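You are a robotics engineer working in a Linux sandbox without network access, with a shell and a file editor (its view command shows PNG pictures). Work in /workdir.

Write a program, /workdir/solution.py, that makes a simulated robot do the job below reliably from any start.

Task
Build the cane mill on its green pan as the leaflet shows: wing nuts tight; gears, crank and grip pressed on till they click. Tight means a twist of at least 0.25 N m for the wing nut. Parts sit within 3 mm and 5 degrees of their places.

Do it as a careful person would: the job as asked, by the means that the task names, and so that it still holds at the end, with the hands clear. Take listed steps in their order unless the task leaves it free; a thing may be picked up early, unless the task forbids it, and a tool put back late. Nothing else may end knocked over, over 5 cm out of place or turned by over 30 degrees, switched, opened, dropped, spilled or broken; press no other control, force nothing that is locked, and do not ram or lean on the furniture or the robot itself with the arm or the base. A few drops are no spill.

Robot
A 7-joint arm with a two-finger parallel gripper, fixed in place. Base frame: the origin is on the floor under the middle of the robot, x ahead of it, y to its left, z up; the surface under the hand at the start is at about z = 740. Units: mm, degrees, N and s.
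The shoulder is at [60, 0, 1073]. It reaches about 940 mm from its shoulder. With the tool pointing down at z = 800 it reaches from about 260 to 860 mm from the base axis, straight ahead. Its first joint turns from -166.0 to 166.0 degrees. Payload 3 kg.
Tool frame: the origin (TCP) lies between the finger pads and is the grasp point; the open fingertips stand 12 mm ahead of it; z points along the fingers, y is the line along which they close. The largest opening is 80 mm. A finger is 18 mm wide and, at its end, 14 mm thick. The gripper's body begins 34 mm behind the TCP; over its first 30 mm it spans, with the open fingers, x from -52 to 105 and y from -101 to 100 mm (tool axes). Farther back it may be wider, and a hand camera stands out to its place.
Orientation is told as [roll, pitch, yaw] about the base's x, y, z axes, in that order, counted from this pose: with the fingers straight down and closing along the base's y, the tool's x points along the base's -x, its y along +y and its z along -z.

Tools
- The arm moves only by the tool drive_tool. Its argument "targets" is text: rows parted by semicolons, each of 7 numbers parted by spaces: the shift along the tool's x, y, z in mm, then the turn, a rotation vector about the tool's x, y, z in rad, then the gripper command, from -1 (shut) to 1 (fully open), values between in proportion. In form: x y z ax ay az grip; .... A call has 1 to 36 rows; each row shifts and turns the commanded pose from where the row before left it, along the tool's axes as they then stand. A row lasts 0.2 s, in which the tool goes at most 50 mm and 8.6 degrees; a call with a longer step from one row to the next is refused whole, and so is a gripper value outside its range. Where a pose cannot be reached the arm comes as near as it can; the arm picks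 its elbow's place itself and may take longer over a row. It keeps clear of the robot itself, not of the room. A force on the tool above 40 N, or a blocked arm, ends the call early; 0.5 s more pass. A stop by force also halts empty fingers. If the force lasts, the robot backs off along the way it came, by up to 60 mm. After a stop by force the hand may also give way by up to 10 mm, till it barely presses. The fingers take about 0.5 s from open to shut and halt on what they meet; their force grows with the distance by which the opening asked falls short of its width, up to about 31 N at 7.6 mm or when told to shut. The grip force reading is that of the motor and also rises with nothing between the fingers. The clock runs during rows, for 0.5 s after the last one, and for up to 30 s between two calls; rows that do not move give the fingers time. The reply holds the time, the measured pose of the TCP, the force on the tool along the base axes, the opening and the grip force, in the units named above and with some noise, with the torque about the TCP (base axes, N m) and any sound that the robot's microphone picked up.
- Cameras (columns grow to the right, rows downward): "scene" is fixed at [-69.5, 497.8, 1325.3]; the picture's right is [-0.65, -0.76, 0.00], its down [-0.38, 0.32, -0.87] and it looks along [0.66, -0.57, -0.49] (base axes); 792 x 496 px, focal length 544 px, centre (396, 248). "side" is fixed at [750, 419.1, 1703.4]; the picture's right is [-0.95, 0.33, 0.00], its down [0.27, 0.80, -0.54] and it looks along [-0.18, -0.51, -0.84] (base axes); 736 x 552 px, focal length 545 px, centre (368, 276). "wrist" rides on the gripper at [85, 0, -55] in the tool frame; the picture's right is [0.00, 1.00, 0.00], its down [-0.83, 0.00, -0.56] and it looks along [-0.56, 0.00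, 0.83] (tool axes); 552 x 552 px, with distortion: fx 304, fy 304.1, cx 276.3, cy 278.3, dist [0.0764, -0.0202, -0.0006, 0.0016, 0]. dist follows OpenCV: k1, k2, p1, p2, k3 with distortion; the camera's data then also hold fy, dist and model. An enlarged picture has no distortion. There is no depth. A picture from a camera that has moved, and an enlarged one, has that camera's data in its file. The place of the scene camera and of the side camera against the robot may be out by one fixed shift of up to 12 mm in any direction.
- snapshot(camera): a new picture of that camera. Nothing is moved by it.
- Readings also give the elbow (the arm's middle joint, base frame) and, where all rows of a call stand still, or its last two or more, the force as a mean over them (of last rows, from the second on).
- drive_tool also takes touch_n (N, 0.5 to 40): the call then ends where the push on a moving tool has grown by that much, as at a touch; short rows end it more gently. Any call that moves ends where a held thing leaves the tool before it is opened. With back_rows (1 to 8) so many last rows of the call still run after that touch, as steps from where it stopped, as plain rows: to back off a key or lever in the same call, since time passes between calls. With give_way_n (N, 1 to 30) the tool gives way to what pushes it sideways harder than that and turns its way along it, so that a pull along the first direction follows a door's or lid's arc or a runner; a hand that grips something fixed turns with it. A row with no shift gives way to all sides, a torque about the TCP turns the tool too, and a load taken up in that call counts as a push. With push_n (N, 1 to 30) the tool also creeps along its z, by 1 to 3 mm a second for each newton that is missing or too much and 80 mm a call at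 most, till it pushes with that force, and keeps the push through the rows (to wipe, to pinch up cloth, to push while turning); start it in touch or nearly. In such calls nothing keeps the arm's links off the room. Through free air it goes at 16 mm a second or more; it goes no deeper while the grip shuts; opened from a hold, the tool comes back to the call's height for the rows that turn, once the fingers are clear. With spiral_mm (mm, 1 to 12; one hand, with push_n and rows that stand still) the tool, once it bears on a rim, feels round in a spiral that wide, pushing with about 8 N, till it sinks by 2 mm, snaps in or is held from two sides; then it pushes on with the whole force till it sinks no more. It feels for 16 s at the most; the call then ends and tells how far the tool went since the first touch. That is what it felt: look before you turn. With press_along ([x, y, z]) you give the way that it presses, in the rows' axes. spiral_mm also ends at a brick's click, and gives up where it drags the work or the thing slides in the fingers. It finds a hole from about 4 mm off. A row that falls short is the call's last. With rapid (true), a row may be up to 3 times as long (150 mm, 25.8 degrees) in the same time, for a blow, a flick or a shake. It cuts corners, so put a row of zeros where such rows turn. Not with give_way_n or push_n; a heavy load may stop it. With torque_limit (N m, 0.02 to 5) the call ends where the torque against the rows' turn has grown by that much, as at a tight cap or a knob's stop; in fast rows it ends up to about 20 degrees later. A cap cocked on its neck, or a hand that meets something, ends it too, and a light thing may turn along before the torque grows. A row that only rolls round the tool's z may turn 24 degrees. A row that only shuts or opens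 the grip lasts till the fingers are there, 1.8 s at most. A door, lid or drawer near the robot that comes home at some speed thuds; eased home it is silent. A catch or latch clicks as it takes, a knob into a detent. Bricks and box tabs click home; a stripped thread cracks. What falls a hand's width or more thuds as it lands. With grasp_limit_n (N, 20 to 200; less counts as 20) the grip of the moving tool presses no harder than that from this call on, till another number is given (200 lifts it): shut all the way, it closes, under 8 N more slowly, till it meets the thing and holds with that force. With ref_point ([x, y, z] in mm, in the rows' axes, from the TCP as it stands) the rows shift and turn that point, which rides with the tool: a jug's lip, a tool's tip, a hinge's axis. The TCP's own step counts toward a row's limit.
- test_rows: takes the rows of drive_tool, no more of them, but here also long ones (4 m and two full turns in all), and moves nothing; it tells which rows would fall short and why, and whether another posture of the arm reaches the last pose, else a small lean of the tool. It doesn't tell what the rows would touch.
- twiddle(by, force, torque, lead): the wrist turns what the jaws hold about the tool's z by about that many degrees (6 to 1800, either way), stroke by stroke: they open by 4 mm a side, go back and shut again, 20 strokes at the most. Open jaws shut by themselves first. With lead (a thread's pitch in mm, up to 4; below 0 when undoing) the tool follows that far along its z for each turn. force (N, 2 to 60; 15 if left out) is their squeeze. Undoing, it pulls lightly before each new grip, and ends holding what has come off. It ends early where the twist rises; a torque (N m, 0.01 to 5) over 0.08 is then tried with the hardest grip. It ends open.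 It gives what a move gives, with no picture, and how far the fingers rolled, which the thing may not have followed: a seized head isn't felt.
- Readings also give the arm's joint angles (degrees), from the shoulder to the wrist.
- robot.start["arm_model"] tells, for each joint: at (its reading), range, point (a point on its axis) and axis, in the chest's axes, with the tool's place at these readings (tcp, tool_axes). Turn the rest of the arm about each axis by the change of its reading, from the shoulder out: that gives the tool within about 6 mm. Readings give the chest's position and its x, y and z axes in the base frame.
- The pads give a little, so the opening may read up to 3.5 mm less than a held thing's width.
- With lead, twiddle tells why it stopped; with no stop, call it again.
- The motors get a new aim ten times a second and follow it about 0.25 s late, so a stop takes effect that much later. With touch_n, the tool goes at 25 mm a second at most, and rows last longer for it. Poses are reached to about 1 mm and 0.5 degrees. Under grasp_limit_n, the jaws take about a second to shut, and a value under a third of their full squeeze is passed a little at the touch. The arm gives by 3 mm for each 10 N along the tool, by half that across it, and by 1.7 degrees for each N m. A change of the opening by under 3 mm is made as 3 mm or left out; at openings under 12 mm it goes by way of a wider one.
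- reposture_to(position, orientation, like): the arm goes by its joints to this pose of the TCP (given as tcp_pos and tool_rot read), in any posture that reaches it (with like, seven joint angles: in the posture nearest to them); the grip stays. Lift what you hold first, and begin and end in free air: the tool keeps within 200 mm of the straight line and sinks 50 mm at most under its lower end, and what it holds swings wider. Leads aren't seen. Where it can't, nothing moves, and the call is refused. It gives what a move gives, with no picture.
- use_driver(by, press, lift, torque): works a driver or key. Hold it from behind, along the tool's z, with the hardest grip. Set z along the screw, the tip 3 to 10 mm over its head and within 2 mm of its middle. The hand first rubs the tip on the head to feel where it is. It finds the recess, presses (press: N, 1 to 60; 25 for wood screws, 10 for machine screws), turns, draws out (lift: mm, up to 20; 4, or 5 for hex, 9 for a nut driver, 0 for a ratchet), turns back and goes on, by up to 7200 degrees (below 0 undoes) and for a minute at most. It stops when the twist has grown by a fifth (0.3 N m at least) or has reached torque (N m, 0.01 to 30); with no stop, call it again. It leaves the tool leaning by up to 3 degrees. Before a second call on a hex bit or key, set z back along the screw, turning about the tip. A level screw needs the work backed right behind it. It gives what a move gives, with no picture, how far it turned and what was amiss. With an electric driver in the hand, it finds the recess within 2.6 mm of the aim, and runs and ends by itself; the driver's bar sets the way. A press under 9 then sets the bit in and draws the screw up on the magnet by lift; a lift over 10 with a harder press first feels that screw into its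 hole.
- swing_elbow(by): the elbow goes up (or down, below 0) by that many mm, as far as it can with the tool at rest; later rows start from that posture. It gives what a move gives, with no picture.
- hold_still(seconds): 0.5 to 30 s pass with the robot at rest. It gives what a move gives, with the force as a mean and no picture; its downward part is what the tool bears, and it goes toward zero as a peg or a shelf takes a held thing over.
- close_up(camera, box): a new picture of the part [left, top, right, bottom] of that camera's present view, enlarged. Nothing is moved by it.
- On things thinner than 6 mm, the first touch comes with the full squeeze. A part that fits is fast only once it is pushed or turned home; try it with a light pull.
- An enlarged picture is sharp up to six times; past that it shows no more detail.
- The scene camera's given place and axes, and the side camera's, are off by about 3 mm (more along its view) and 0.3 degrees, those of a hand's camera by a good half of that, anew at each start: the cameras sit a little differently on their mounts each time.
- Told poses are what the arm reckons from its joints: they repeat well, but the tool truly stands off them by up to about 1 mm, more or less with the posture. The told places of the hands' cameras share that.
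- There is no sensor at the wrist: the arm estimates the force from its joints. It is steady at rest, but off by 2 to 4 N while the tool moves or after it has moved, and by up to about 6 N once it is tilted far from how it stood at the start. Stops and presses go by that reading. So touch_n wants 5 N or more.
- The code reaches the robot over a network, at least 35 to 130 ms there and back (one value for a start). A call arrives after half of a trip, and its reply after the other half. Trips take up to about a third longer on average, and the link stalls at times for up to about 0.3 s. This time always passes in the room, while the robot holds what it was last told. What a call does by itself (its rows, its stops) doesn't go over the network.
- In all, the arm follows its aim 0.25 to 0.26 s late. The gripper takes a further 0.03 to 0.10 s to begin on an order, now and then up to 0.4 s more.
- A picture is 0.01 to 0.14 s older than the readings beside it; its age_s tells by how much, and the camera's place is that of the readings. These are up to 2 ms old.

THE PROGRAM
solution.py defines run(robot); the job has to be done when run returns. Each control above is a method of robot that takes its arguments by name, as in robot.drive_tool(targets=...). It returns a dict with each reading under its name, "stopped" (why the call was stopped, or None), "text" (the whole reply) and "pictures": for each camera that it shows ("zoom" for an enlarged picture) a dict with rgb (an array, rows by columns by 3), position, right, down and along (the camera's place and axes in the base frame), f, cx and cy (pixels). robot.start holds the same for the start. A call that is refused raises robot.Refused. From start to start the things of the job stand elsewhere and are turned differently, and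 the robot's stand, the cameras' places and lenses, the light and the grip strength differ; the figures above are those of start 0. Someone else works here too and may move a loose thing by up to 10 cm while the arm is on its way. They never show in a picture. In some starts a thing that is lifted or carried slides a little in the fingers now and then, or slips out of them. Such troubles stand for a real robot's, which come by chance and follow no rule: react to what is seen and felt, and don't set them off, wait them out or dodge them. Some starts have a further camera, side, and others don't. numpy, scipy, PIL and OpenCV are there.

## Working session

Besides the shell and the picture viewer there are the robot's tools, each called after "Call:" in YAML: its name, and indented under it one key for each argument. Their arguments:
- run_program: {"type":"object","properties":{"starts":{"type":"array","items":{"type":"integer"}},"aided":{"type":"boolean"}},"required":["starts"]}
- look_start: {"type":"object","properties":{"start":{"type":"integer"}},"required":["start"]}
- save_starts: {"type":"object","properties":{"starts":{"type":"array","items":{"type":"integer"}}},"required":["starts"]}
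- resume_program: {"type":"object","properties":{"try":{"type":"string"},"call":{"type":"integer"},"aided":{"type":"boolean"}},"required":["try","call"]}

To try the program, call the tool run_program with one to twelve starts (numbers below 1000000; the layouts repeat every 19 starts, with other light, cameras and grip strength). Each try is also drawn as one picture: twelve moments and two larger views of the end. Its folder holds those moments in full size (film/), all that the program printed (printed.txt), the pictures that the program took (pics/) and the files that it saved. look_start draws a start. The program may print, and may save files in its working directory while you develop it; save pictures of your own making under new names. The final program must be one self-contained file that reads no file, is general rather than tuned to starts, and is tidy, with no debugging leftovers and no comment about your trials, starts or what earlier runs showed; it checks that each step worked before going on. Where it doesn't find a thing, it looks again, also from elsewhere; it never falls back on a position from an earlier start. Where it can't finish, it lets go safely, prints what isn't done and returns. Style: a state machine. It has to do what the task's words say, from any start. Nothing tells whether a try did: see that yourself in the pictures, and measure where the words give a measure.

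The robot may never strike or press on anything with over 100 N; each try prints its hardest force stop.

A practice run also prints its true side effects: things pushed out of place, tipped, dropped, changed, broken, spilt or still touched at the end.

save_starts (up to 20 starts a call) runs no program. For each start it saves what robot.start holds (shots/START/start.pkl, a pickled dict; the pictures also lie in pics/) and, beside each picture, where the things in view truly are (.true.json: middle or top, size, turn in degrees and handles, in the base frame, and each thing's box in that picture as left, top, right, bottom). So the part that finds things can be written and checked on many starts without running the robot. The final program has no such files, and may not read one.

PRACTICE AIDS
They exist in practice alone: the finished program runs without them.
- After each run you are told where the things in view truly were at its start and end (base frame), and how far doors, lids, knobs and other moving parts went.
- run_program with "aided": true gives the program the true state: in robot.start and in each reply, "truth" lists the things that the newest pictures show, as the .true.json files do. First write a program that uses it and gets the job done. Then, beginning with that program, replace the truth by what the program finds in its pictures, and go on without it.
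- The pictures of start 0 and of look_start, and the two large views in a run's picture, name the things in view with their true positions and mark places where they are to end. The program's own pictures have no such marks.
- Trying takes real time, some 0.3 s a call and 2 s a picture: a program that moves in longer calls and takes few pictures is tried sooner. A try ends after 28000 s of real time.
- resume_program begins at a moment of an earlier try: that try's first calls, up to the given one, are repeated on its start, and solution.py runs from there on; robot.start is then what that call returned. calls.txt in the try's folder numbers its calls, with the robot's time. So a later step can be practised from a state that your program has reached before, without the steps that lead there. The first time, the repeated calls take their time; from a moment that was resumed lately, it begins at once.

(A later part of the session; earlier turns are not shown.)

```bash
cd /workdir; cat src/60_planning.py
```

```text
# ---------------------------------------------------------------- planning

STAND_OFF = 70.0
BACK_OFF = 45.0
LIFT = 35.0
HOVER = 22.0
TRAVEL_ROOM = 22.0
REGRASP = 3.0

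SKEWS = sorted(itertools.product((0, 15, -15, 30, -30, 42, -42), (0, 7, -7, 14, -14)),
               key=lambda skew: np.abs(skew) @ (1, 1.5))

# grasp is the tool's pose and slew the turn that the closing fingers give the thing, both in the thing's frame;
# span is the gap that the fingers need, width what is left of it, and drag a shift over the table instead of a lift.
Move = collections.namedtuple("Move", "cost grasp posture span width slew drag", defaults=[np.eye(4), None])
TAKING = [lambda tools: raised(tools, LIFT), lambda tools: tools @ shift(0, 0, -STAND_OFF)]


def tilts(tools):
    return np.degrees(np.arccos(np.clip(-tools[:, 2, 2], -1, 1)))


class Planner:
    """Chooses grasps, places and ways that the arm can reach and that keep the hand off everything."""

    def __init__(self, arm, scene):
        self.arm, self.scene, self.kinematics = arm, scene, arm.kinematics

    def room(self, tools, postures, widths, play, skip):
        """Clearance of the arm and the hand's body, and of the fingers, at each tool pose."""
        low, high = tools[:, :3, 3].min(0), tools[:, :3, 3].max(0)
        points = self.scene.cloud(skip)
        points = points[np.all((points > low - 210) & (points < high + 210), 1)]
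        body, fingers = hand_clearance(tools, widths, play, points)
        body_height, finger_height = hand_height(tools, widths + play)
        joints, axes, _ = self.kinematics.forward(postures)
        balls = np.stack([joints[:, 5] - back * axes[:, 4] + aside * axes[:, 5] for back, aside, _ in FOREARM]
                         + [tools[:, :3, 3] - back * tools[:, :3, 2] for back in (170, 235)], 1)
        links = balls[..., 2] - self.scene.floor
        coarse = self.scene.cloud(skip, False)
        if len(coarse):
            links = np.minimum(links, cKDTree(coarse).query(balls, distance_upper_bound=100)[0])
        links -= np.r_[FOREARM[:, 2], 60, 60]
        body = np.minimum.reduce([body, body_height - self.scene.floor, links.min(1)])
        return body, np.minimum(fingers, finger_height - self.scene.floor)

    def opening(self, tool, posture, width, skip):
        """How wide the fingers may open around a thing of this width."""
        fingers = self.room(tool[None], posture[None], np.array([width + 8]), 16, skip)[1][0]
        return min(OPEN, width + (20 if fingers > 1 else 9))

    def rate(self, tools, widths, skip, ways):
        """Cost and posture of gripping at each tool pose; ways are the straight moves made from there."""
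        cost, postures = np.full(len(tools), np.inf), np.zeros((len(tools), 7))
        body, fingers = hand_height(tools, widths + 8)
        i = np.flatnonzero((body > self.scene.floor + 3) & (fingers > self.scene.floor + 0.7))
        if len(i):
            postures[i], cost[i] = self.kinematics.solve(tools[i])
        for way in ways:
            i = np.flatnonzero(np.isfinite(cost))
            if len(i):
                cost[i] = np.maximum(cost[i], self.kinematics.follow(way(tools[i]), postures[i])[1])
        i = np.flatnonzero(np.isfinite(cost))
        if len(i):
            body, fingers = self.room(tools[i], postures[i], widths[i], 8, skip)
            cost[i] = np.where((body > 3) & (fingers > 0.7), 0.5 * cost[i] + np.maximum(0, 15 - body) / 8
                               + np.maximum(0, 6 - fingers) / 10, np.inf)
        return cost, postures

    def rate_places(self, thing, tools, widths, lift, memory):
        """Cost and posture of letting go at each tool pose; the rows go with the widths."""
        shape = tools.shape[:2]
        tools, widths = tools.reshape(-1, 4, 4), np.repeat(widths, shape[1])
        keys = [(np.round(t[:3] * (20, 20, 20, 1)).astype(int).tobytes(), w) for t, w in zip(tools, widths)]
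        new = list({key: i for i, key in enumerate(keys) if key not in memory}.values())
        if new:
            ways = [lambda t: shift(0, 0, lift) @ t, lambda t: t @ shift(0, 0, -BACK_OFF)]
            memory.update(zip((keys[i] for i in new), zip(*self.rate(tools[new], widths[new], thing, ways))))
        cost, postures = zip(*(memory[key] for key in keys))
        return np.reshape(cost, shape), np.reshape(postures, (*shape, 7))

    @staticmethod
    def twist(kind, T, tools):
        """The torque (N mm) with which the thing's weight tries to turn it between the pads; infinite if it would roll."""
        torque = kind.weight * np.cross(carry(T, kind.centre) - tools[:, :3, 3] - PAD_MIDDLE * tools[:, :3, 2], Z)
        return np.where(np.abs(torque @ T[:3, 2]) < 78, np.abs(np.sum(torque * tools[:, :3, 1], 1)), np.inf)

    def effort(self, kind, T, grasps, fussiness):
        """Reluctance to hold the thing at T with each grasp: for the hand's lean and the weight's leverage."""
        tools = T @ grasps
        cost = fussiness * (tilts(tools) / 45) ** 2 + self.twist(kind, T, tools) / 80 + 3 * np.abs(tools[:, 2, 1])
        return np.where(tilts(tools) < 100, cost, np.inf)

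    @staticmethod
    def shunned(grasps, avoid):
        """Reluctance to use grasps that resemble those which have failed."""
        return sum(3 * np.exp(-np.linalg.norm((grasps - failed)[:, :3] * (2, 2, 2, 0.1), axis=(1, 2))) for failed in avoid)

    def best_move(self, thing, extra, settle, avoid, limit=np.inf):
        """The cheapest grasp by which the thing can be taken and put somewhere.

        extra is the least further cost of each of its grasps; settle(grasps, widths) gives the cost of reach and room.
        """
        grasps, widths, reluctance = thing.kind.grasps
        least = reluctance + self.effort(thing.kind, thing.pose, grasps, 0.8) + extra + self.shunned(grasps, avoid)
        body, fingers = hand_height(thing.pose @ grasps, widths + 8)
        least[(body < self.scene.floor + 3) | (fingers < self.scene.floor + 0.7)] = np.inf
        order, best = np.argsort(least), None
        for first in range(0, len(order), 130):
            batch = order[first:first + 130]
            batch = batch[least[batch] + 0.3 < limit]
            if not len(batch):
                break
            take, postures = self.rate(thing.pose @ grasps[batch], widths[batch], thing, TAKING)
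            for some in np.array_split(np.argsort(least[batch] + take), 6):
                some = some[least[batch[some]] + take[some] + 0.3 < limit]
                if len(some):
                    i = batch[some]
                    total = least[i] - extra[i] + take[some] + settle(grasps[i], widths[i])
                    k = total.argmin()
                    if total[k] < limit:
                        limit = total[k]
                        best = Move(limit, grasps[i[k]], postures[some[k]], widths[i[k]], widths[i[k]])
        return best

    def fitting_effort(self, step, grasps):
        """Cost of fitting the step's part with each grasp, for each way up, before reach and room are counted."""
        off_axis = np.linalg.norm(grasps[:, :2, 3] + PAD_MIDDLE * grasps[:, :2, 2], axis=1) / 25 if step.shoulder else 0
        efforts = [self.effort(step.kind, self.scene.mill @ step.seat @ flip, grasps, step.fussiness) for flip in step.kind.flips]
        return np.where(np.abs(grasps[:, 2, 1]) < 0.3, np.array(efforts) + off_axis, np.inf)

    def settle_in_mill(self, thing, step, grasps, widths, memory):
        """For each grasp the cost, the place and the posture of the best way to fit the thing."""
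        kind, rows = step.kind, np.arange(len(grasps))
        efforts = self.fitting_effort(step, grasps)
        places = self.scene.mill @ step.seat @ step.spins @ np.array(kind.flips)[efforts.argmin(0), None]
        cost, postures = self.rate_places(thing, raised(places, step.drop) @ grasps[:, None], widths,
                                          step.entry - step.drop + HOVER, memory)
        best = cost.argmin(1)
        return cost[rows, best] + efforts.min(0), places[rows, best], postures[rows, best]

    def table_effort(self, kind, T, grasps, widths):
        """Cost of holding the thing at T, just over a bare table, with each grasp."""
        body, fingers = hand_height(T @ grasps, widths + 8)
        return np.where((body > 1) & (fingers > 0.7), self.effort(kind, T, grasps, 0.8), np.inf)

    def stages(self, thing, step):
        """The poses in which the step's part can be let go on the table, each with the cost still to come
        and the tool pose of the next take."""
        kind = step.kind
        grasps, widths, reluctance = kind.grasps
        rests, landings, leans = zip(*[(i, T, lean) for i, rest in enumerate(step.rests)
                                       for outcome, T, lean in kind.landings if outcome is rest])
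        take = np.array([self.table_effort(kind, rest, grasps, widths) for rest in step.rests]) + reluctance
        put = np.array([self.table_effort(kind, raised(T, 2), grasps, widths) for T in landings])
        easy = self.fitting_effort(step, grasps).min(0) + reluctance < 8
        onward = np.full(len(grasps), np.inf)
        onward[easy] = self.settle_in_mill(thing, step, grasps[easy], widths[easy], {})[0]
        for _ in range(4):
            to_come = (take + onward).min(1)[list(rests)] + REGRASP + np.array(leans) / 40
            onward = np.minimum(onward, (put + to_come[:, None]).min(0))
        takes = np.array(step.rests) @ grasps[(take + onward).argmin(1)]
        return np.array(landings), np.minimum(to_come, 50), takes[list(rests)]

    def spot_cost(self, thing, spots):
        """How cramped, hard to reach or close to the table's edge each spot would be for the thing."""
        edge = np.array([self.scene.on_table(p) for p in spots])
        room = cKDTree(self.scene.cloud(thing, False)[:, :2]).query(spots[:, :2])[0] - thing.shape.radius
        return (np.maximum(0, 110 - room) / 20 + np.abs(np.linalg.norm(spots[:, :2], axis=1) - 520) / 100
                + sum(np.linalg.norm((spots - end)[:, :2], axis=1) for end in (thing.middle, self.scene.mill[:3, 3])) / 350
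                + np.maximum(0, 160 - edge) / 50 + 100 * (edge < 40 + thing.shape.radius)), room

    def free_spots(self, thing, count=4):
        """Easily reached spots on the table with room around them."""
        spots = np.array([(r * math.cos(a), r * math.sin(a), self.scene.floor) for r in range(400, 720, 30)
                          for a in np.radians(np.arange(-110, 111, 4))])
        cost, room = self.spot_cost(thing, spots)
        cost[room < 10] += 100
        chosen = []
        for _ in range(count):
            chosen.append(spots[cost.argmin()])
            cost[np.linalg.norm(spots - chosen[-1], axis=1) < 110] += 50
        return chosen

    def staging_effort(self, thing, step, grasps, widths):
        """Cost of going by each of the step's stages with each grasp, before reach and room are counted."""
        step.stages = step.stages or self.stages(thing, step)
        return np.array([self.table_effort(thing.kind, raised(T, 2), grasps, widths) + to_come + step.detours
                         for T, to_come, _ in zip(*step.stages)])

    def settle_on_table(self, thing, step, spots, grasps, widths, memory):
        """For each grasp the cost, the place and the posture of the best way to lay the thing down."""
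        efforts, rows = self.staging_effort(thing, step, grasps, widths), np.arange(len(grasps))
        landings, _, takes = (column[efforts.argmin(0), None] for column in step.stages)
        turns = np.array([pose(at=spot) @ turn(Z, yaw) for spot in spots for yaw in range(0, 360, 45)])
        places = turns @ landings
        cost, postures = self.rate_places(thing, raised(places, 3) @ grasps[:, None], widths, LIFT, memory)
        cost += np.minimum(self.rate_places(thing, raised(turns @ takes, 3), 0 * widths + 30, LIFT, memory)[0], 3)
        cost += np.repeat(np.arange(len(spots)), 8) * 0.3
        best = cost.argmin(1)
        return cost[rows, best] + efforts.min(0), places[rows, best], postures[rows, best]

    def detour(self, thing, step, avoid, limit=np.inf):
        """The best move that lays the thing on a free spot, on its way into the mill."""
        grasps, widths, _ = thing.kind.grasps
        spots, memory = self.free_spots(thing), {}
        return self.best_move(thing, self.staging_effort(thing, step, grasps, widths).min(0),
                              lambda *holds: self.settle_on_table(thing, step, spots, *holds, memory)[0], avoid, limit)

    def transfer(self, thing, step, avoid):
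        """The best next move for the thing, and whether it ends in the mill rather than on the table."""
        memory = {}
        move = self.best_move(thing, self.fitting_effort(step, thing.kind.grasps[0]).min(0),
                              lambda *holds: self.settle_in_mill(thing, step, *holds, memory)[0], avoid)
        if move and move.cost < REGRASP + 2:
            return move, True
        detour = self.detour(thing, step, avoid, move.cost if move else np.inf)
        return (detour, False) if detour else (move, True)

    def destination(self, step, in_mill):
        """The place and posture for the thing as it sits in the hand: in the mill, or else on the table."""
        thing = self.scene.held
        holds = inverse(self.scene.in_hand)[None], np.array([self.arm.opening])
        if in_mill:
            cost, places, postures = self.settle_in_mill(thing, step, *holds, {})
        else:
            cost, places, postures = self.settle_on_table(thing, step, self.free_spots(thing), *holds, {})
        return (places[0], postures[0]) if np.isfinite(cost[0]) else None

    # ---- getting a thing out of a tight or distant spot

    def within_reach(self, thing, T):
        """Whether the thing could be taken squarely if it lay at T."""
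        kept, thing.pose = thing.pose, T
        move = self.best_move(thing, np.zeros(len(thing.kind.grasps[0])), lambda *holds: 0, ())
        thing.pose = kept
        return move is not None

    def shut_in(self, steps):
        """The loose parts that could not be taken at their turn, when the steps before them are done."""
        scene, kept, found = self.scene, self.scene.things, {}
        scene.things = list(kept)
        for step, following in zip(steps, steps[1:] + [None]):
            if following is None or following.kind is not step.kind:
                found.update({thing: step for thing in scene.loose(step.kind) if not self.within_reach(thing, thing.pose)})
                scene.things = [thing for thing in scene.things if thing not in scene.loose(step.kind)]
            scene.things.append(Thing(step.kind, scene.mill @ step.seat))
            scene.things[-1].fitted = True
        scene.things = kept
        return found

    def rough_takes(self, thing, avoid):
        """Moves whose fingers straddle the thing, ever more askew."""
        grasps, widths, reluctance = thing.kind.rough_grasps
        pads = thing.pose @ grasps @ shift(0, 0, PAD_MIDDLE)
        level = (np.abs(pads[:, 2, 1]) < 0.2) & (tilts(pads) < 70)
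        pads, widths, own = pads[level], widths[level], carry(thing.pose, thing.shape.skin(2.5))

        def seen_from(tools):
            return (own @ tools[:, :3, :3] - tools[:, None, :3, 3] @ tools[:, :3, :3]).transpose(2, 0, 1)

        for yaw, roll in SKEWS:
            askew = pads @ turn(X, roll)
            askew[:, :3, :3] = turn(Z, yaw)[:3, :3] @ askew[:, :3, :3]
            tools = askew @ shift(0, 0, -PAD_MIDDLE)
            x, y, z = seen_from(tools)
            spans = 2 * np.where((np.abs(x) < 10) & (z < 12), np.abs(y), 0).max(1)
            tools[:, 2, 3] += np.maximum(0, self.scene.floor + 1.5 - hand_height(tools, spans + 8)[1])
            x, y, z = seen_from(tools)
            caught = np.where((np.abs(x) < 8) & (z < 5), y, 0)
            i = np.flatnonzero((spans < OPEN - 7) & (np.minimum(caught.max(1), -caught.min(1)) > 0.4 * widths)
                               & (hand_clearance(tools, spans + 8, 0, own, 4)[0] > 2))
            cost, postures = self.rate(tools[i], spans[i], thing, TAKING)
            takes = inverse(thing.pose) @ tools[i]
            cost += reluctance[level][i] / TUG + tilts(tools[i]) / 45 + np.where(self.shunned(takes, avoid) > 1, np.inf, 0)
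            for k in np.argsort(cost)[:min(3, np.isfinite(cost).sum())]:
                slew = inverse(thing.pose) @ askew[i[k]] @ inverse(pads[i[k]]) @ thing.pose
                yield Move(cost[k], takes[k], postures[k], spans[i[k]], widths[i[k]], slew)

    def rescue(self, thing, avoid):
        """A rough move that drags the thing to where it can be taken squarely, or else lifts it."""
        rays = np.array([[pose(at=carry(turn(Z, a), r * X)) for r in range(0, 140, 15)] for a in range(0, 360, 20)])
        shifts = rays.reshape(-1, 4, 4)
        wanted = min(4, self.thing_room(thing, thing.pose[None])[0] - 1)
        for move in self.rough_takes(thing, avoid):
            tool, slewed = thing.pose @ move.grasp, thing.pose @ move.slew
            postures, strain = self.kinematics.follow(shifts @ tool, np.tile(move.posture, (len(shifts), 1)))
            body, fingers = self.room(shifts @ tool, postures, np.full(len(shifts), move.span), 8, thing)
            free = np.isfinite(strain) & (body > 3) & (fingers > 0.7) & (self.thing_room(thing, shifts @ slewed) > wanted)
            ends = rays[:, 4::4][np.minimum.accumulate(free.reshape(rays.shape[:2]), 1)[:, 5::4]]
            if len(ends):
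                lying = raised(thing.kind.settled(slewed), self.scene.floor)
                cost = self.spot_cost(thing, thing.middle + ends[:, :3, 3])[0]
                for end in ends[np.argsort(cost)[:min(5, np.sum(cost < 100))]]:
                    if self.within_reach(thing, end @ lying):
                        return move._replace(drag=end)
            if free[0] and self.twist(thing.kind, slewed, tool[None])[0] < 70:
                return move
        return None

    # ---- ways through free air

    def thing_room(self, thing, poses):
        """Clearance of the thing from the others, at each pose."""
        shape, points, room = thing.shape, self.scene.cloud(thing), []
        for T in poses:
            near = points[np.linalg.norm(points - carry(T, shape.middle), axis=1) < shape.radius + 30]
            room.append(shape.distance(carry(inverse(T), near)).min(initial=30))
        return np.array(room)

    def passing_room(self, tools, postures):
        """Clearance of the arm, the hand and what it holds, at each tool pose."""
        scene = self.scene
        rooms = list(self.room(tools, postures, np.full(len(tools), self.arm.opening), 0, None))
        if scene.held:
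            poses = tools @ scene.in_hand
            heights = (poses[:, 2, :3] @ scene.held.shape.corners.T).min(1) + poses[:, 2, 3] - scene.floor
            rooms += [self.thing_room(scene.held, poses), heights]
        return np.min(rooms, 0)

    def tightest(self, stops):
        """By how much a way keeps the wanted room (less near its ends), and on which leg, in which posture, least so."""
        postures = [self.arm.posture] + [posture for _, posture in stops]
        legs = [self.kinematics.track(leg, 1.6) for leg in zip(postures, postures[1:])]
        track = np.vstack(legs)
        tools = self.kinematics.forward(track)[2]
        room, wanted = self.passing_room(tools, track), np.full(len(tools), TRAVEL_ROOM)
        for end in (0, -1):
            away = np.linalg.norm(tools[:, :3, 3] - tools[end, :3, 3], axis=1)
            wanted = np.minimum(wanted, room[end] - 0.25 * abs(room[end]) - 1 + 0.12 * away)
        worst = (room - wanted).argmin()
        leg = np.searchsorted(np.cumsum([len(leg) for leg in legs]), worst, "right")
        return (room - wanted)[worst], leg, (tools[worst], track[worst])

    def bent(self, stops, bends):
        """The way with its tightest passage moved up and toward the robot, by the best of the bends."""
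        _, leg, (tool, posture) = self.tightest(stops)
        ways = [stops[:leg] + self.lifted(tool, posture, tool[2, 3] + up, inward) + stops[leg:] for up, inward in bends]
        return max(ways, key=lambda way: self.tightest(way)[0])

    def lifted(self, tool, posture, level, inward):
        """The pose raised to the level and drawn toward the robot, farther if it is out of reach."""
        toward = unit(tool[:3, 3] * (-1, -1, 0))
        poses = np.array([pose(at=toward * (inward + more) + Z * max(0, level - tool[2, 3])) @ tool
                          for more in (0, 30, 60, 120, 200)])
        postures, strain = self.kinematics.follow(poses, np.tile(posture, (len(poses), 1)), 2.4)
        usable = np.flatnonzero(np.isfinite(strain))
        return [(poses[usable[0]], postures[usable[0]])] if len(usable) else []

    def low_ways(self, goal, posture):
        """Ways that keep a carried thing close over the table, and raise it only beside the goal."""
        here = self.arm.tool, self.arm.posture
        offsets = np.array([carry(turn(Z, a), (r, 0, 0)) for r in (110, 160, 210, 270) for a in range(0, 360, 20)])
        feet = goal[:3, 3] + offsets
        cost = (np.linalg.norm((feet - here[0][:3, 3])[:, :2], axis=1) + 2.5 * np.linalg.norm(offsets, axis=1)
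                + 3 * np.maximum(0, np.abs(np.linalg.norm(feet[:, :2], axis=1) - 480) - 90))
        tops = np.array([pose(at=offset) @ goal for offset in offsets[np.argsort(cost)[:36]]])
        top_postures, strain = self.kinematics.follow(tops, np.tile(posture, (len(tops), 1)))
        for level in here[0][2, 3] + np.array([0, 30, 70]):
            start = self.lifted(*here, level, 0) if level > here[0][2, 3] else []
            if level > goal[2, 3] - 60:
                yield start + (self.lifted(goal, posture, level, 0) if level > goal[2, 3] + 10 else []) + [(goal, posture)]
            else:
                lows = raised(tops, level - goal[2, 3])
                low_postures, low_strain = self.kinematics.follow(lows, top_postures)
                clear = np.isfinite(strain + low_strain) & (self.passing_room(lows, low_postures) > TRAVEL_ROOM)
                for i in np.flatnonzero(clear)[:8:3]:
                    yield start + [(lows[i], low_postures[i]), (tops[i], top_postures[i]), (goal, posture)]

    def high_ways(self, goal, posture):
        """Ways that rise, cross over and come down, the lowest first."""
        here = self.arm.tool, self.arm.posture
        low, high = sorted((here[0][2, 3], goal[2, 3]))
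        top = max(high, self.scene.floor + 200)
        for level, inward in [(low, 0), (low + 50, 0), (high, 0), (high + 50, 0), (top + 50, 0), (top + 110, 0),
                              (top + 110, 120), (top + 190, 0), (top + 260, 120)]:
            yield [stop for end in (here, (goal, posture)) if level > end[0][2, 3] + 10 or inward
                   for stop in self.lifted(*end, level, inward)] + [(goal, posture)]

    def route(self, goal, posture):
        """The stops of the lowest way to the goal that keeps clear, or of the clearest one."""
        choices = [(self.low_ways, ((0, 70), (0, 140), (40, 0), (30, 210)))] * bool(self.scene.held)
        for ways, bends in choices + [(self.high_ways, ((60, 0), (130, 0), (60, 120), (0, -80)))]:
            tried = []
            for stops in ways(goal, posture):
                tried.append((self.tightest(stops)[0], stops))
                if tried[-1][0] >= 0:
                    return stops
            for _, stops in sorted(tried, key=lambda way: -way[0])[:3]:
                for _ in range(3):
                    stops = self.bent(stops, bends)
                    tried.append((self.tightest(stops)[0], stops))
                    if tried[-1][0] >= 0:
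                        return stops
        log("  no clear route", max(t[0] for t in tried))
        return max(tried, key=lambda way: way[0])[1]

    def travel(self, goal, near):
        """Moves through free air to the goal, in a posture near the given one; tells whether it got there."""
        postures, strain = self.kinematics.follow(goal, near[None])
        if np.isinf(strain[0]):
            postures, strain = self.kinematics.solve(goal)
        return np.isfinite(strain[0]) and all(self.arm.repose(*stop) for stop in self.route(goal, postures[0]))

    def viewpoint(self, targets, distance, toward=-Z, unlike=(), skip=None):
        """A tool pose and posture from which the camera sees the targets, looking nearly toward a direction."""
        turns = np.array([tool_pose((0, 0, 0), yaw, pitch, roll) for yaw in range(0, 360, 30)
                          for pitch in (-20, -5, 10, 22, 34) for roll in (-22, 0, 22)])
        looks = (turns @ self.arm.mount)[:, :3, 2]
        tools = np.tile(turns, (3, 1, 1))
        further = np.repeat([0, 70, 150], len(turns))
        looks = np.tile(looks, (3, 1))
        eyes = targets.mean(0) - looks * (distance + further)[:, None]
        tools[:, :3, 3] = eyes - (tools @ self.arm.mount)[:, :3, 3]
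        cost = np.degrees(np.arccos(np.clip(looks @ unit(toward), -1, 1))) / 20 + further / 70
        for look in unlike:
            cost += 4 * np.maximum(0, 1 - np.degrees(np.arccos(np.clip(looks @ look, -1, 1))) / 40)
        postures, strain = self.kinematics.solve(tools)
        cost += strain + np.abs(postures - self.arm.posture).max(1) / 2
        order = [i for i in np.argsort(cost)[:60] if np.isfinite(cost[i])]
        if not order:
            return None
        room = np.minimum(*self.room(tools[order], postures[order], np.full(len(order), OPEN), 0, None))
        order = np.array(order)[room > TRAVEL_ROOM][:20]
        for i in order:
            hidden = np.zeros(len(targets), bool)
            for thing in self.scene.things:
                if thing is not skip:
                    back = inverse(thing.pose)
                    hidden |= thing.shape.hides(carry(back, targets), carry(back, eyes[i]))
            cost[i] += 6 * hidden.mean()
        best = min(order, key=lambda i: cost[i], default=None)
        return None if best is None else (tools[best], postures[best])
```

```bash
cd /workdir; cat src/70_eyes.py
```

```text
# ---------------------------------------------------------------- looking

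FOUND = 0.45
CLEARLY = 0.62
AS_SEEN = (20, 20, 1, 1, 1, 20)
IN_MILL = (4, 4, 3, 2, 2, 6)
IN_FINGERS = (4, 1, 4, 0.8, 6, 4)


class Eyes:
    """Finds things with the hand's camera and keeps the scene up to date."""

    def __init__(self, arm, scene, planner):
        self.arm, self.scene, self.planner = arm, scene, planner
        self.tint, self.doubts = None, []

    def sighting(self, picture, skip=None):
        self.tint = self.tint or table_tint(picture)
        return Sighting(picture, self.tint, self.scene.in_the_way(picture, skip))

    def fit(self, shape, T, pictures, slack, reaches, skip=None, **more):
        return fit(shape, T, pictures, slack, reaches, lambda p: self.scene.in_the_way(p, skip), **more)

    def view(self, targets, distance, **wishes):
        """Takes the camera to where it sees the targets; tells whether it got there."""
        place = self.planner.viewpoint(np.reshape(targets, (-1, 3)), distance, **wishes)
        return place is not None and self.planner.travel(*place)

    def station(self, azimuth, radius, height, pitch):
        """Takes the camera high over the table, looking away from the robot; tells whether it got there."""
        eye = carry(turn(Z, azimuth), (radius, 0, self.scene.floor + height))
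        tool = tool_pose((0, 0, 0), azimuth, pitch)
        tool = pose(at=eye - (tool @ self.arm.mount)[:3, 3]) @ tool
        postures, strain = self.arm.kinematics.solve(tool)
        return np.isfinite(strain[0]) and self.planner.travel(tool, postures[0])

    def scan(self, kinds=KINDS, sure=0.58):
        """Looks at all that is in view: forgets loose things that have left, and adds those that are missing."""
        scene, picture = self.scene, self.arm.photo()
        for thing in [t for t in scene.things if not t.fitted and t is not scene.held]:
            if self.has_left(thing, picture):
                log("  left", thing.kind.name, thing.middle)
                scene.forget(thing)
        sighting = self.sighting(picture)
        outline = sighting.table_outline()
        if outline is None:
            return
        fixed = [np.argwhere(picture.silhouette(t.shape, t.pose))[:, None, ::-1] for t in scene.things if t.fitted]
        within = np.zeros(picture.rgb.shape[:2], np.uint8)
        within = cv2.fillConvexPoly(within, cv2.convexHull(np.vstack([outline] + fixed).astype(np.int32)), 1) > 0
        corners = picture.ground(outline[:, 0], scene.floor)[:, :2]
        scene.extend_table(corners[np.linalg.norm(corners, axis=1) < 1300])
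        for colour in (GREEN, RED, PALE, BRASS, GREY):
            tried = np.zeros_like(within)
            while wanted := [kind for kind in scene.missing() if kind.colour == colour and kind in kinds]:
                patches = sighting.patches(colour, within & ~tried)
                if not patches:
                    break
                spot = picture.ground(patches[0].mean(0), scene.floor + 40)
                near = np.linalg.norm(spot[:2]) < 1100 and scene.on_table(spot) > 20
                thing = near and self.recognise(sighting, patches[0], wanted, sure)
                if thing:
                    scene.things.append(thing)
                    sighting.cover(thing.shape, thing.pose)
                else:
                    tried[patches[0][:, 1], patches[0][:, 0]] = True
                    self.doubts += [(colour, picture.ground(patches[0].mean(0), scene.floor + 15))] * int(near)

    def settle_doubts(self):
        """Looks from nearby at the patches that were not recognised, as long as things of their colour are missing."""
        doubts, seen = self.doubts, []
        for colour, spot in sorted(doubts, key=lambda doubt: np.linalg.norm(doubt[1][:2])):
            if self.scene.unexplained(colour, spot) and all(np.linalg.norm(spot - other) > 50 for other in seen):
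                seen.append(spot)
                log("  doubt", colour, spot)
                self.doubts = []
                if self.view(spot, 300):
                    self.scan(sure=FOUND)
                for still in [p for c, p in self.doubts if c == colour and np.linalg.norm(p - spot) < 70][:1]:
                    self.puzzle_out(colour, still)
        self.doubts = []

    def stray(self, picture, colour):
        return Stray(picture, self.tint, self.scene.in_the_way(picture), self.scene.floor, colour)

    def puzzle_out(self, colour, spot):
        """Finds, from several sides, a missing part of the colour that leans or lies on something near the spot."""
        scene, strays, looks = self.scene, [], []
        kinds = [kind for kind in scene.missing() if kind.colour == colour and kind.pinches]
        if not kinds or not scene.unexplained(colour, spot):
            return
        around = np.vstack([np.eye(3), -np.eye(3)]) * (max(kind.shape.radius for kind in kinds) + 30)
        while len(strays) < 3 and len(looks) < len(strays) + 2 and self.view(spot + around / 8, 280, unlike=looks):
            stray = self.stray(self.arm.photo(spot + around), colour)
            looks.append(stray.picture.camera[:3, 2])
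            if stray.pick(spot):
                strays.append(stray)
                spot = meeting_point(strays) if len(strays) > 1 else stray.spot(stray.patch)
        if len(strays) < 2:
            return
        pictures = [stray.picture for stray in strays]
        T, edges, kind = max(((*self.fit_freely(kind.shape, likely_poses(kind, strays, 120), pictures), kind)
                              for kind in kinds), key=lambda found: found[1])
        log("  puzzled", kind.name, edges, carry(T, kind.shape.middle), angle(T[:3, 2], Z), len(strays), spot)
        if edges > FOUND + 0.05:
            scene.things.append(Thing(kind, T))

    def fit_freely(self, shape, guesses, pictures, skip=None):
        """The best fit, of any lean and at any height above the table, that the guesses lead to."""
        fits = [(T, 0.0) for T in guesses]
        for keep, reaches in ((24, (max(5, shape.radius / 8),)), (8, (4, 2.5)), (1, (2.5, 1.5, 1.2))):
            fits = [self.fit(shape, T, pictures, FREE, reaches, skip) for T, _ in fits]
            fits = [(T, edges * (carry(T, shape.corners)[:, 2].min() > self.scene.floor - 2 * reaches[-1])) for T, edges in fits]
            fits = sorted(fits, key=lambda found: -found[1])[:keep]
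        return fits[0]

    def scrutinise(self, thing):
        """Fits a loose thing from three sides, as it may lean on something."""
        pictures = []
        while len(pictures) < 3 and self.view(thing.marks, 190 + thing.shape.radius, skip=thing,
                                              unlike=[picture.camera[:3, 2] for picture in pictures]):
            pictures.append(self.arm.photo(np.vstack([thing.corners + offset for offset in (15, -15)])))
        if len(pictures) < 2:
            return
        leans = [turn(axis, lean) for axis in (X, Y, unit(X + Y), unit(X - Y)) for lean in (-24, -12, 12, 24)]
        guesses = [raised(about(thing.middle, lean) @ thing.pose, up) for lean in leans + [UP] for up in (0, 8, 18)]
        level = self.fit(thing.shape, thing.pose, pictures, AS_SEEN, (5, 2.5, 1.2), thing)
        free = self.fit_freely(thing.shape, guesses, pictures, thing)
        log("  scrutinised", thing.kind.name, level[1], free[1], gap(level[0], free[0]))
        T, edges = free if free[1] > level[1] + 0.04 else level
        if edges > FOUND:
            thing.pose = T

    def rummage(self, spot, kinds):
        """Looks from three sides for missing parts that lie on or against known things around the spot."""
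        scene, looks, seen = self.scene, [], []
        while len(looks) < 3 and set(kinds) & set(scene.missing()) and self.view(spot, 400, unlike=looks):
            picture = self.arm.photo(spot + 200 * np.array([X, Y, -X, -Y]))
            looks.append(picture.camera[:3, 2])
            for colour in {kind.colour for kind in scene.missing() if kind in kinds}:
                stray = self.stray(picture, colour)
                spots = [p for p in map(stray.spot, stray.found) if scene.on_table(p) > 20 and np.linalg.norm(p - spot) < 260]
                for near in spots[:3]:
                    if all(np.linalg.norm(near - other) > 30 for other in seen):
                        seen.append(near)
                        log("  stray", colour, near)
                        self.puzzle_out(colour, near)

    def has_left(self, thing, picture):
        """Whether the picture shows bare table where the thing was."""
        if not picture.shows(picture.project(thing.middle), 30):
            return False
        sighting = self.sighting(picture, thing)
        inside = picture.silhouette(thing.shape, thing.pose, thing.kind.colour) > 0
        seen = inside & ~sighting.covered
        if seen.sum() < max(60, 0.5 * inside.sum()):
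            return False
        if np.mean(sighting.labels[seen] == TABLE) < (0.6 if thing.kind.colour == GREY else 0.3):
            return False
        return self.fit(thing.shape, thing.pose, [picture], ON_TABLE, (5, 2.5), thing)[1] < 0.35

    def recognise(self, sighting, patch, kinds, sure):
        """The thing, of one of the kinds, that a patch of colour belongs to."""
        scene, picture = self.scene, sighting.picture
        guesses = [(kind, T) for kind in kinds for T in sighting.guesses(kind, patch, scene.floor)]
        if not guesses or not picture.shows(patch, 2).all():
            return None
        close = self.arm.photo(np.vstack([carry(T, kind.shape.corners) for kind, T in guesses]))
        detail = self.sighting(close)

        def judge(kind, T, reach):
            slack = (1e3, 1e3, 5, 0.3, 0.3, 1e3) if kind is SLEEVE else ON_TABLE
            T, edges = self.fit(kind.shape, T, [close], slack, (reach, reach / 2 + 0.5, 1.7))
            return edges + 0.5 * detail.match(kind, T) - 0.08 * (T[2, 2] < -0.5), edges, kind, T

        found = [judge(kind, T, max(5.0, kind.shape.radius / 12)) for kind, T in guesses]
        _, _, kind, T = max(found, key=lambda f: f[0])
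        body = carry(T, kind.shape.solids[0].corners.mean(0))
        for yaws in ((0, 8, -8), (180,)):
            turned = [judge(kind, about(body, turn(Z, yaw)) @ T, 4) for yaw in yaws]
            found += turned + [judge(kind, near, 2.5) for near in beside(max(turned, key=lambda f: f[0])[3], 3)]
        merit, edges, kind, T = max(found, key=lambda f: f[0])
        shown = detail.share(kind.shape.solids[0], T)
        log("  recognise", kind.name, merit, edges, carry(T, kind.shape.middle).round(), shown)
        sure = 0.3 if kind is BASE else sure
        whole = shown > (0.9 if kind.shape.radius > 100 else 0.4 if edges > 0.7 else 0.7)
        if edges < sure - 0.05 or merit < sure + 0.35 or not whole:
            return None
        thing = Thing(kind, T)
        thing.picture = close
        return thing

    def search(self, kinds):
        """Looks around the spots where things were lost, and then over the whole table, for the missing kinds."""
        scene, ahead = self.scene, heading(self.scene.mill[:, 1])

        def missing():
            return [kind for kind in scene.missing() if kind in kinds]

        while scene.lost:
            kind, spot = scene.lost.pop()
            if kind in scene.missing() and self.view(spot, 420):
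                self.scan()
                self.settle_doubts()
                if scene.near_mill(spot):
                    self.rummage(spot, [kind])
        for azimuths, radius, pitch in (((0, -44, 44, -22, 22), 380, 12), ((-70, 70, -35, 35, 0), 420, 30)):
            for azimuth in azimuths:
                if missing() and self.station(ahead + azimuth, radius, 470, pitch):
                    self.scan()
            self.settle_doubts()
        for holder in scene.of(BOARD) + scene.of(RACK) + scene.of(BASE):
            self.rummage(holder.middle, kinds)

    def find_leaflet(self, ahead):
        """Seeks the leaflet, which faces the robot, by its drawings; tells whether it was found."""
        shape, picture = LEAFLET.shape, self.arm.photo()
        sighting = self.sighting(picture)
        ink = np.isin(sighting.labels, (RED, PALE, GREEN, BRASS)) & ~sighting.covered
        ink = cv2.GaussianBlur(ink.astype(np.float32), (0, 0), 1.5)
        drawings, points = Shape(shape.solids[2:]), shape.solids[0].skin(12)
        away = drawings.distance(points)
        inked, blank = points[away < 2][::4], points[away > 9][::18]
        points = np.vstack([inked, blank])
        weights = np.r_[np.full(len(inked), 1 / len(inked)), np.full(len(blank), -1.5 / len(blank))]
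        feet = carry(turn(Z, ahead), [(x, y, self.scene.floor) for x in range(600, 1200, 8) for y in range(-448, 449, 8)])
        facings = [turn(Z, ahead - 90 + yaw) for yaw in range(-36, 37, 4)]
        scores = np.array([cv2.remap(ink, picture.project(feet[:, None] + carry(facing, points)).astype(np.float32),
                                     None, cv2.INTER_NEAREST) @ weights for facing in facings])
        found = []
        for _ in range(5):
            spot = feet[scores.max(0).argmax()]
            near = np.linalg.norm(feet - spot, axis=1) < 50
            for i in np.argsort(-scores[:, near].max(1))[:4]:
                T = pose(at=feet[near][scores[i, near].argmax()]) @ facings[i]
                found.append(self.fit(shape, T, [picture], ON_TABLE, (10, 5, 3)))
            scores[:, near] = -1
        T, edges = max(found, key=lambda f: f[1])
        log("  leaflet", edges, T[:3, 3], heading(T[:, 0]), np.round([f[1] for f in found], 2).max(), np.median([f[1] for f in found]))
        if edges > 0.25:
            self.scene.things.append(Thing(LEAFLET, T))
            self.scene.things[-1].picture = picture
            self.scene.extend_table(self.scene.things[-1].corners)
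        return edges > 0.25

    def calibrate(self):
        """Views the base from several sides to learn how the camera sits on the hand; tells how well that fits."""
        base, pictures = self.scene.of(BASE)[0], []
        targets = carry(base.pose, [(x, y, 50) for x in (-70, 70) for y in (-70, 20)])
        for distance, toward in ((230, (0, 0.3, -1)), (260, (0.7, 0, -1)), (420, (0, 0.1, -1)),
                                 (260, (-0.7, 0, -1)), (250, (0, 0.9, -1))):
            if self.view(targets, distance, toward=base.pose[:3, :3] @ toward, skip=base):
                pictures.append(self.arm.photo(carry(base.pose, [(x, y, z) for x in (-150, 150) for y, z in ((-95, 30), (20, 150))])))
        if len(pictures) < 3:
            return 0.0
        T, correction = base.pose, self.arm.correction
        prior = 1 / np.array([1e3, 1e3, 1e3, 0.002, 0.002, 1e3, 2, 2, 3, 0.005, 0.005, 0.005]) ** 2
        for reach in (5, 3, 2, 1.5, 1.5):
            traces = [Trace(p, BASE_EDGES, T, reach, self.scene.in_the_way(p, base), 800) for p in pictures]
            for width in reach * np.array([0.6, 0.4, 0.3]):
                H = np.diag(prior)
                g = prior * np.r_[0, 0, 0, np.cross(Z, T[:3, 2]), unscrew(correction)]
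                for trace in traces:
                    error, weight = trace.misfit(T, width)
                    push, points, camera = trace.gradient(T), carry(T, trace.points), trace.picture.camera
                    J = np.hstack([push, np.cross(points - T[:3, 3], push), -push @ camera[:3, :3],
                                   -np.cross(points - camera[:3, 3], push) @ camera[:3, :3]])
                    weight = weight * 60 / (len(weight) + 60)
                    H, g = H + J.T @ (J * weight[:, None]), g + J.T @ (error * weight)
                step = -np.linalg.solve(H, g)
                T, correction = about(T[:3, 3], screw(step[:6])) @ T, correction @ screw(step[6:])
                for picture in pictures:
                    picture.camera = picture.told @ correction
        base.pose, self.arm.correction = pose(turn(Z, heading(T[:, 0]))[:3, :3], T[:3, 3]), correction
        self.relevel(T[2, 3])
        return agreement(traces, T)

    def relevel(self, floor):
        """Fits the things again in the pictures they were found in, now that camera and table are better known."""
        rise, self.scene.floor = floor - self.scene.floor, floor
        for thing in self.scene.things:
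            if thing.picture and thing.kind is not BASE:
                picture = thing.picture
                pixel = picture.project(thing.middle)
                picture.camera = picture.told @ self.arm.correction
                T = pose(at=picture.ground(pixel, thing.middle[2] + rise) - thing.middle) @ thing.pose
                thing.pose = self.fit(thing.shape, T, [picture], ON_TABLE, (3, 1.5), thing)[0]

    def best_fit(self, thing, guesses, picture, slack, reaches, **more):
        """The best fit of the thing from the guesses, tried in order until one fits clearly."""
        best = thing.pose, 0.0
        for guess in guesses:
            T, edges = self.fit(thing.shape, guess, [picture], slack, reaches, thing, **more)
            if edges > best[1] + 0.02:
                best = T, edges
            if best[1] > CLEARLY:
                break
        return best

    def confirm(self, thing, slack=AS_SEEN):
        """Fits the thing anew from where the camera is; tells whether it is about where it was thought to be."""
        picture = self.arm.photo(np.vstack([thing.corners + offset for offset in (8, -8)]))
        T = thing.pose
        if thing.kind is SLEEVE and slack is AS_SEEN and abs(T[2, 2]) > 0.995:
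            T = raised(T, self.scene.support(thing.middle) - thing.corners[:, 2].min())
        others = [T @ turn(Z, spin) for spin in (11, -11) if thing.kind.fold == TEETH]
        others += beside(T, 8) + beside(T, 16) if slack is AS_SEEN else [raised(T, 4), raised(T, 9)]
        T, edges = self.best_fit(thing, [T] + others, picture, slack, (5, 2.5, 1.2))
        if edges < CLEARLY:
            T, edges = self.best_fit(thing, [T] + beside(T, 3), picture, slack, (2.5, 1.2))
        colour = self.sighting(picture, thing).match(thing.kind, T)
        log("  confirm", thing.kind.name, edges, colour, carry(T, thing.shape.middle) - thing.middle, gap(T, thing.pose)[1])
        if edges > FOUND:
            thing.pose = self.right_way_round(T, picture) if thing.kind is STRAINER else T
            thing.clear = edges > CLEARLY + 0.05
        return edges > FOUND

    @staticmethod
    def right_way_round(T, picture):
        """The strainer's pose, turned over if the end in view shows holes where it should not, or lacks them."""
        middle = STRAINER.shape.middle
        facing = unit(picture.eye - carry(T, middle)) @ T[:3, 2]
        disc = np.mgrid[-12:12:48j, -12:12:48j, 0:1].T[0] + 2 * middle * (facing > 0)
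        pixels = picture.project(carry(T, disc)).astype(np.float32)
        if abs(facing) < 0.8 or not picture.shows(pixels).all():
            return T
        light = np.log(cv2.remap(picture.tones[..., 0], pixels, None, cv2.INTER_LINEAR) + 10)
        holes = np.std(light - cv2.GaussianBlur(light, (0, 0), 4)) > 0.05
        log("  holes", np.std(light - cv2.GaussianBlur(light, (0, 0), 4)), facing)
        return T if holes == (facing > 0) else T @ about(middle, turn(X, 180))

    def inspect(self, thing, slack=AS_SEEN):
        """Confirms the thing from a good viewpoint, or else from a second one."""
        looks = []
        for _ in range(2):
            if self.view(thing.marks, 170 + thing.shape.radius, unlike=looks, skip=thing):
                if self.confirm(thing, slack):
                    return True
                looks.append((self.arm.tool @ self.arm.mount)[:3, 2])
        return False

    def check_held(self):
        """Measures how the held thing sits in the fingers; tells whether it was seen there."""
        scene, tool = self.scene, self.arm.tool
        thing = scene.held
        thing.pose = T = tool @ scene.in_hand
        picture = self.arm.photo(np.vstack([thing.corners, thing.corners - 10 * Z]))
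        pads, closing = carry(tool, PAD_MIDDLE * Z), tool[:3, 1]
        across = unit(np.cross(closing, T[:3, 2] + 0.05 * tool[:3, 2]))
        axes = np.column_stack([across, closing, np.cross(across, closing)])

        def fitted(guess, reaches):
            return self.fit(thing.shape, guess, [picture], IN_FINGERS, reaches, thing, pivot=pads, axes=axes)

        def fitted_near(T, changes):
            rough = [fitted(pose(at=axes @ (x, 0, z)) @ about(pads, turn(closing, droop)) @ T @ turn(Z, spin), (2.5,))
                     for x, z, droop, spin in itertools.product(*changes)]
            return [fitted(guess, (2, 1.2)) for guess, _ in sorted(rough, key=lambda f: -f[1])[:6]]

        def shown(T):
            return len(Trace(picture, thing.shape, T, 1, scene.in_the_way(picture, thing)).index)

        def merit(found):
            T, edges = found
            slid = np.linalg.norm(carry(T @ inverse(thing.pose), pads) - pads)
            return edges * min(1, shown(T) / expected) - 0.0015 * (gap(T, thing.pose)[1] + slid) / math.sqrt(thing.kind.weight)

        expected = 0.6 * shown(T) + 1
        T, edges = fitted(T, (4, 2.5, 1.2))
        spins = (0, 11, -11) if thing.kind.fold == TEETH else (0,)
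        for enough, *changes in ((0.8, (-4, 0, 4), (-5, 0, 5), range(-18, 19, 6), spins),
                                 (0.66, (-8, 0, 8), range(-24, 25, 8), range(-100, 101, 10), (0,)),
                                 (0.8, (-2, 0, 2), (-2, 0, 2), range(-6, 7, 3), (0,))):
            if edges < enough:
                found = max(fitted_near(T, changes), key=merit)
                T, edges = found if merit(found) > merit((T, edges)) + 0.02 else (T, edges)
        log("  held", edges, carry(T, thing.shape.middle) - thing.middle, unscrew(inverse(thing.pose) @ T)[3:] * 57.3)
        if edges > 0.35:
            thing.pose, scene.in_hand = T, inverse(tool) @ T
        return edges > 0.35
```

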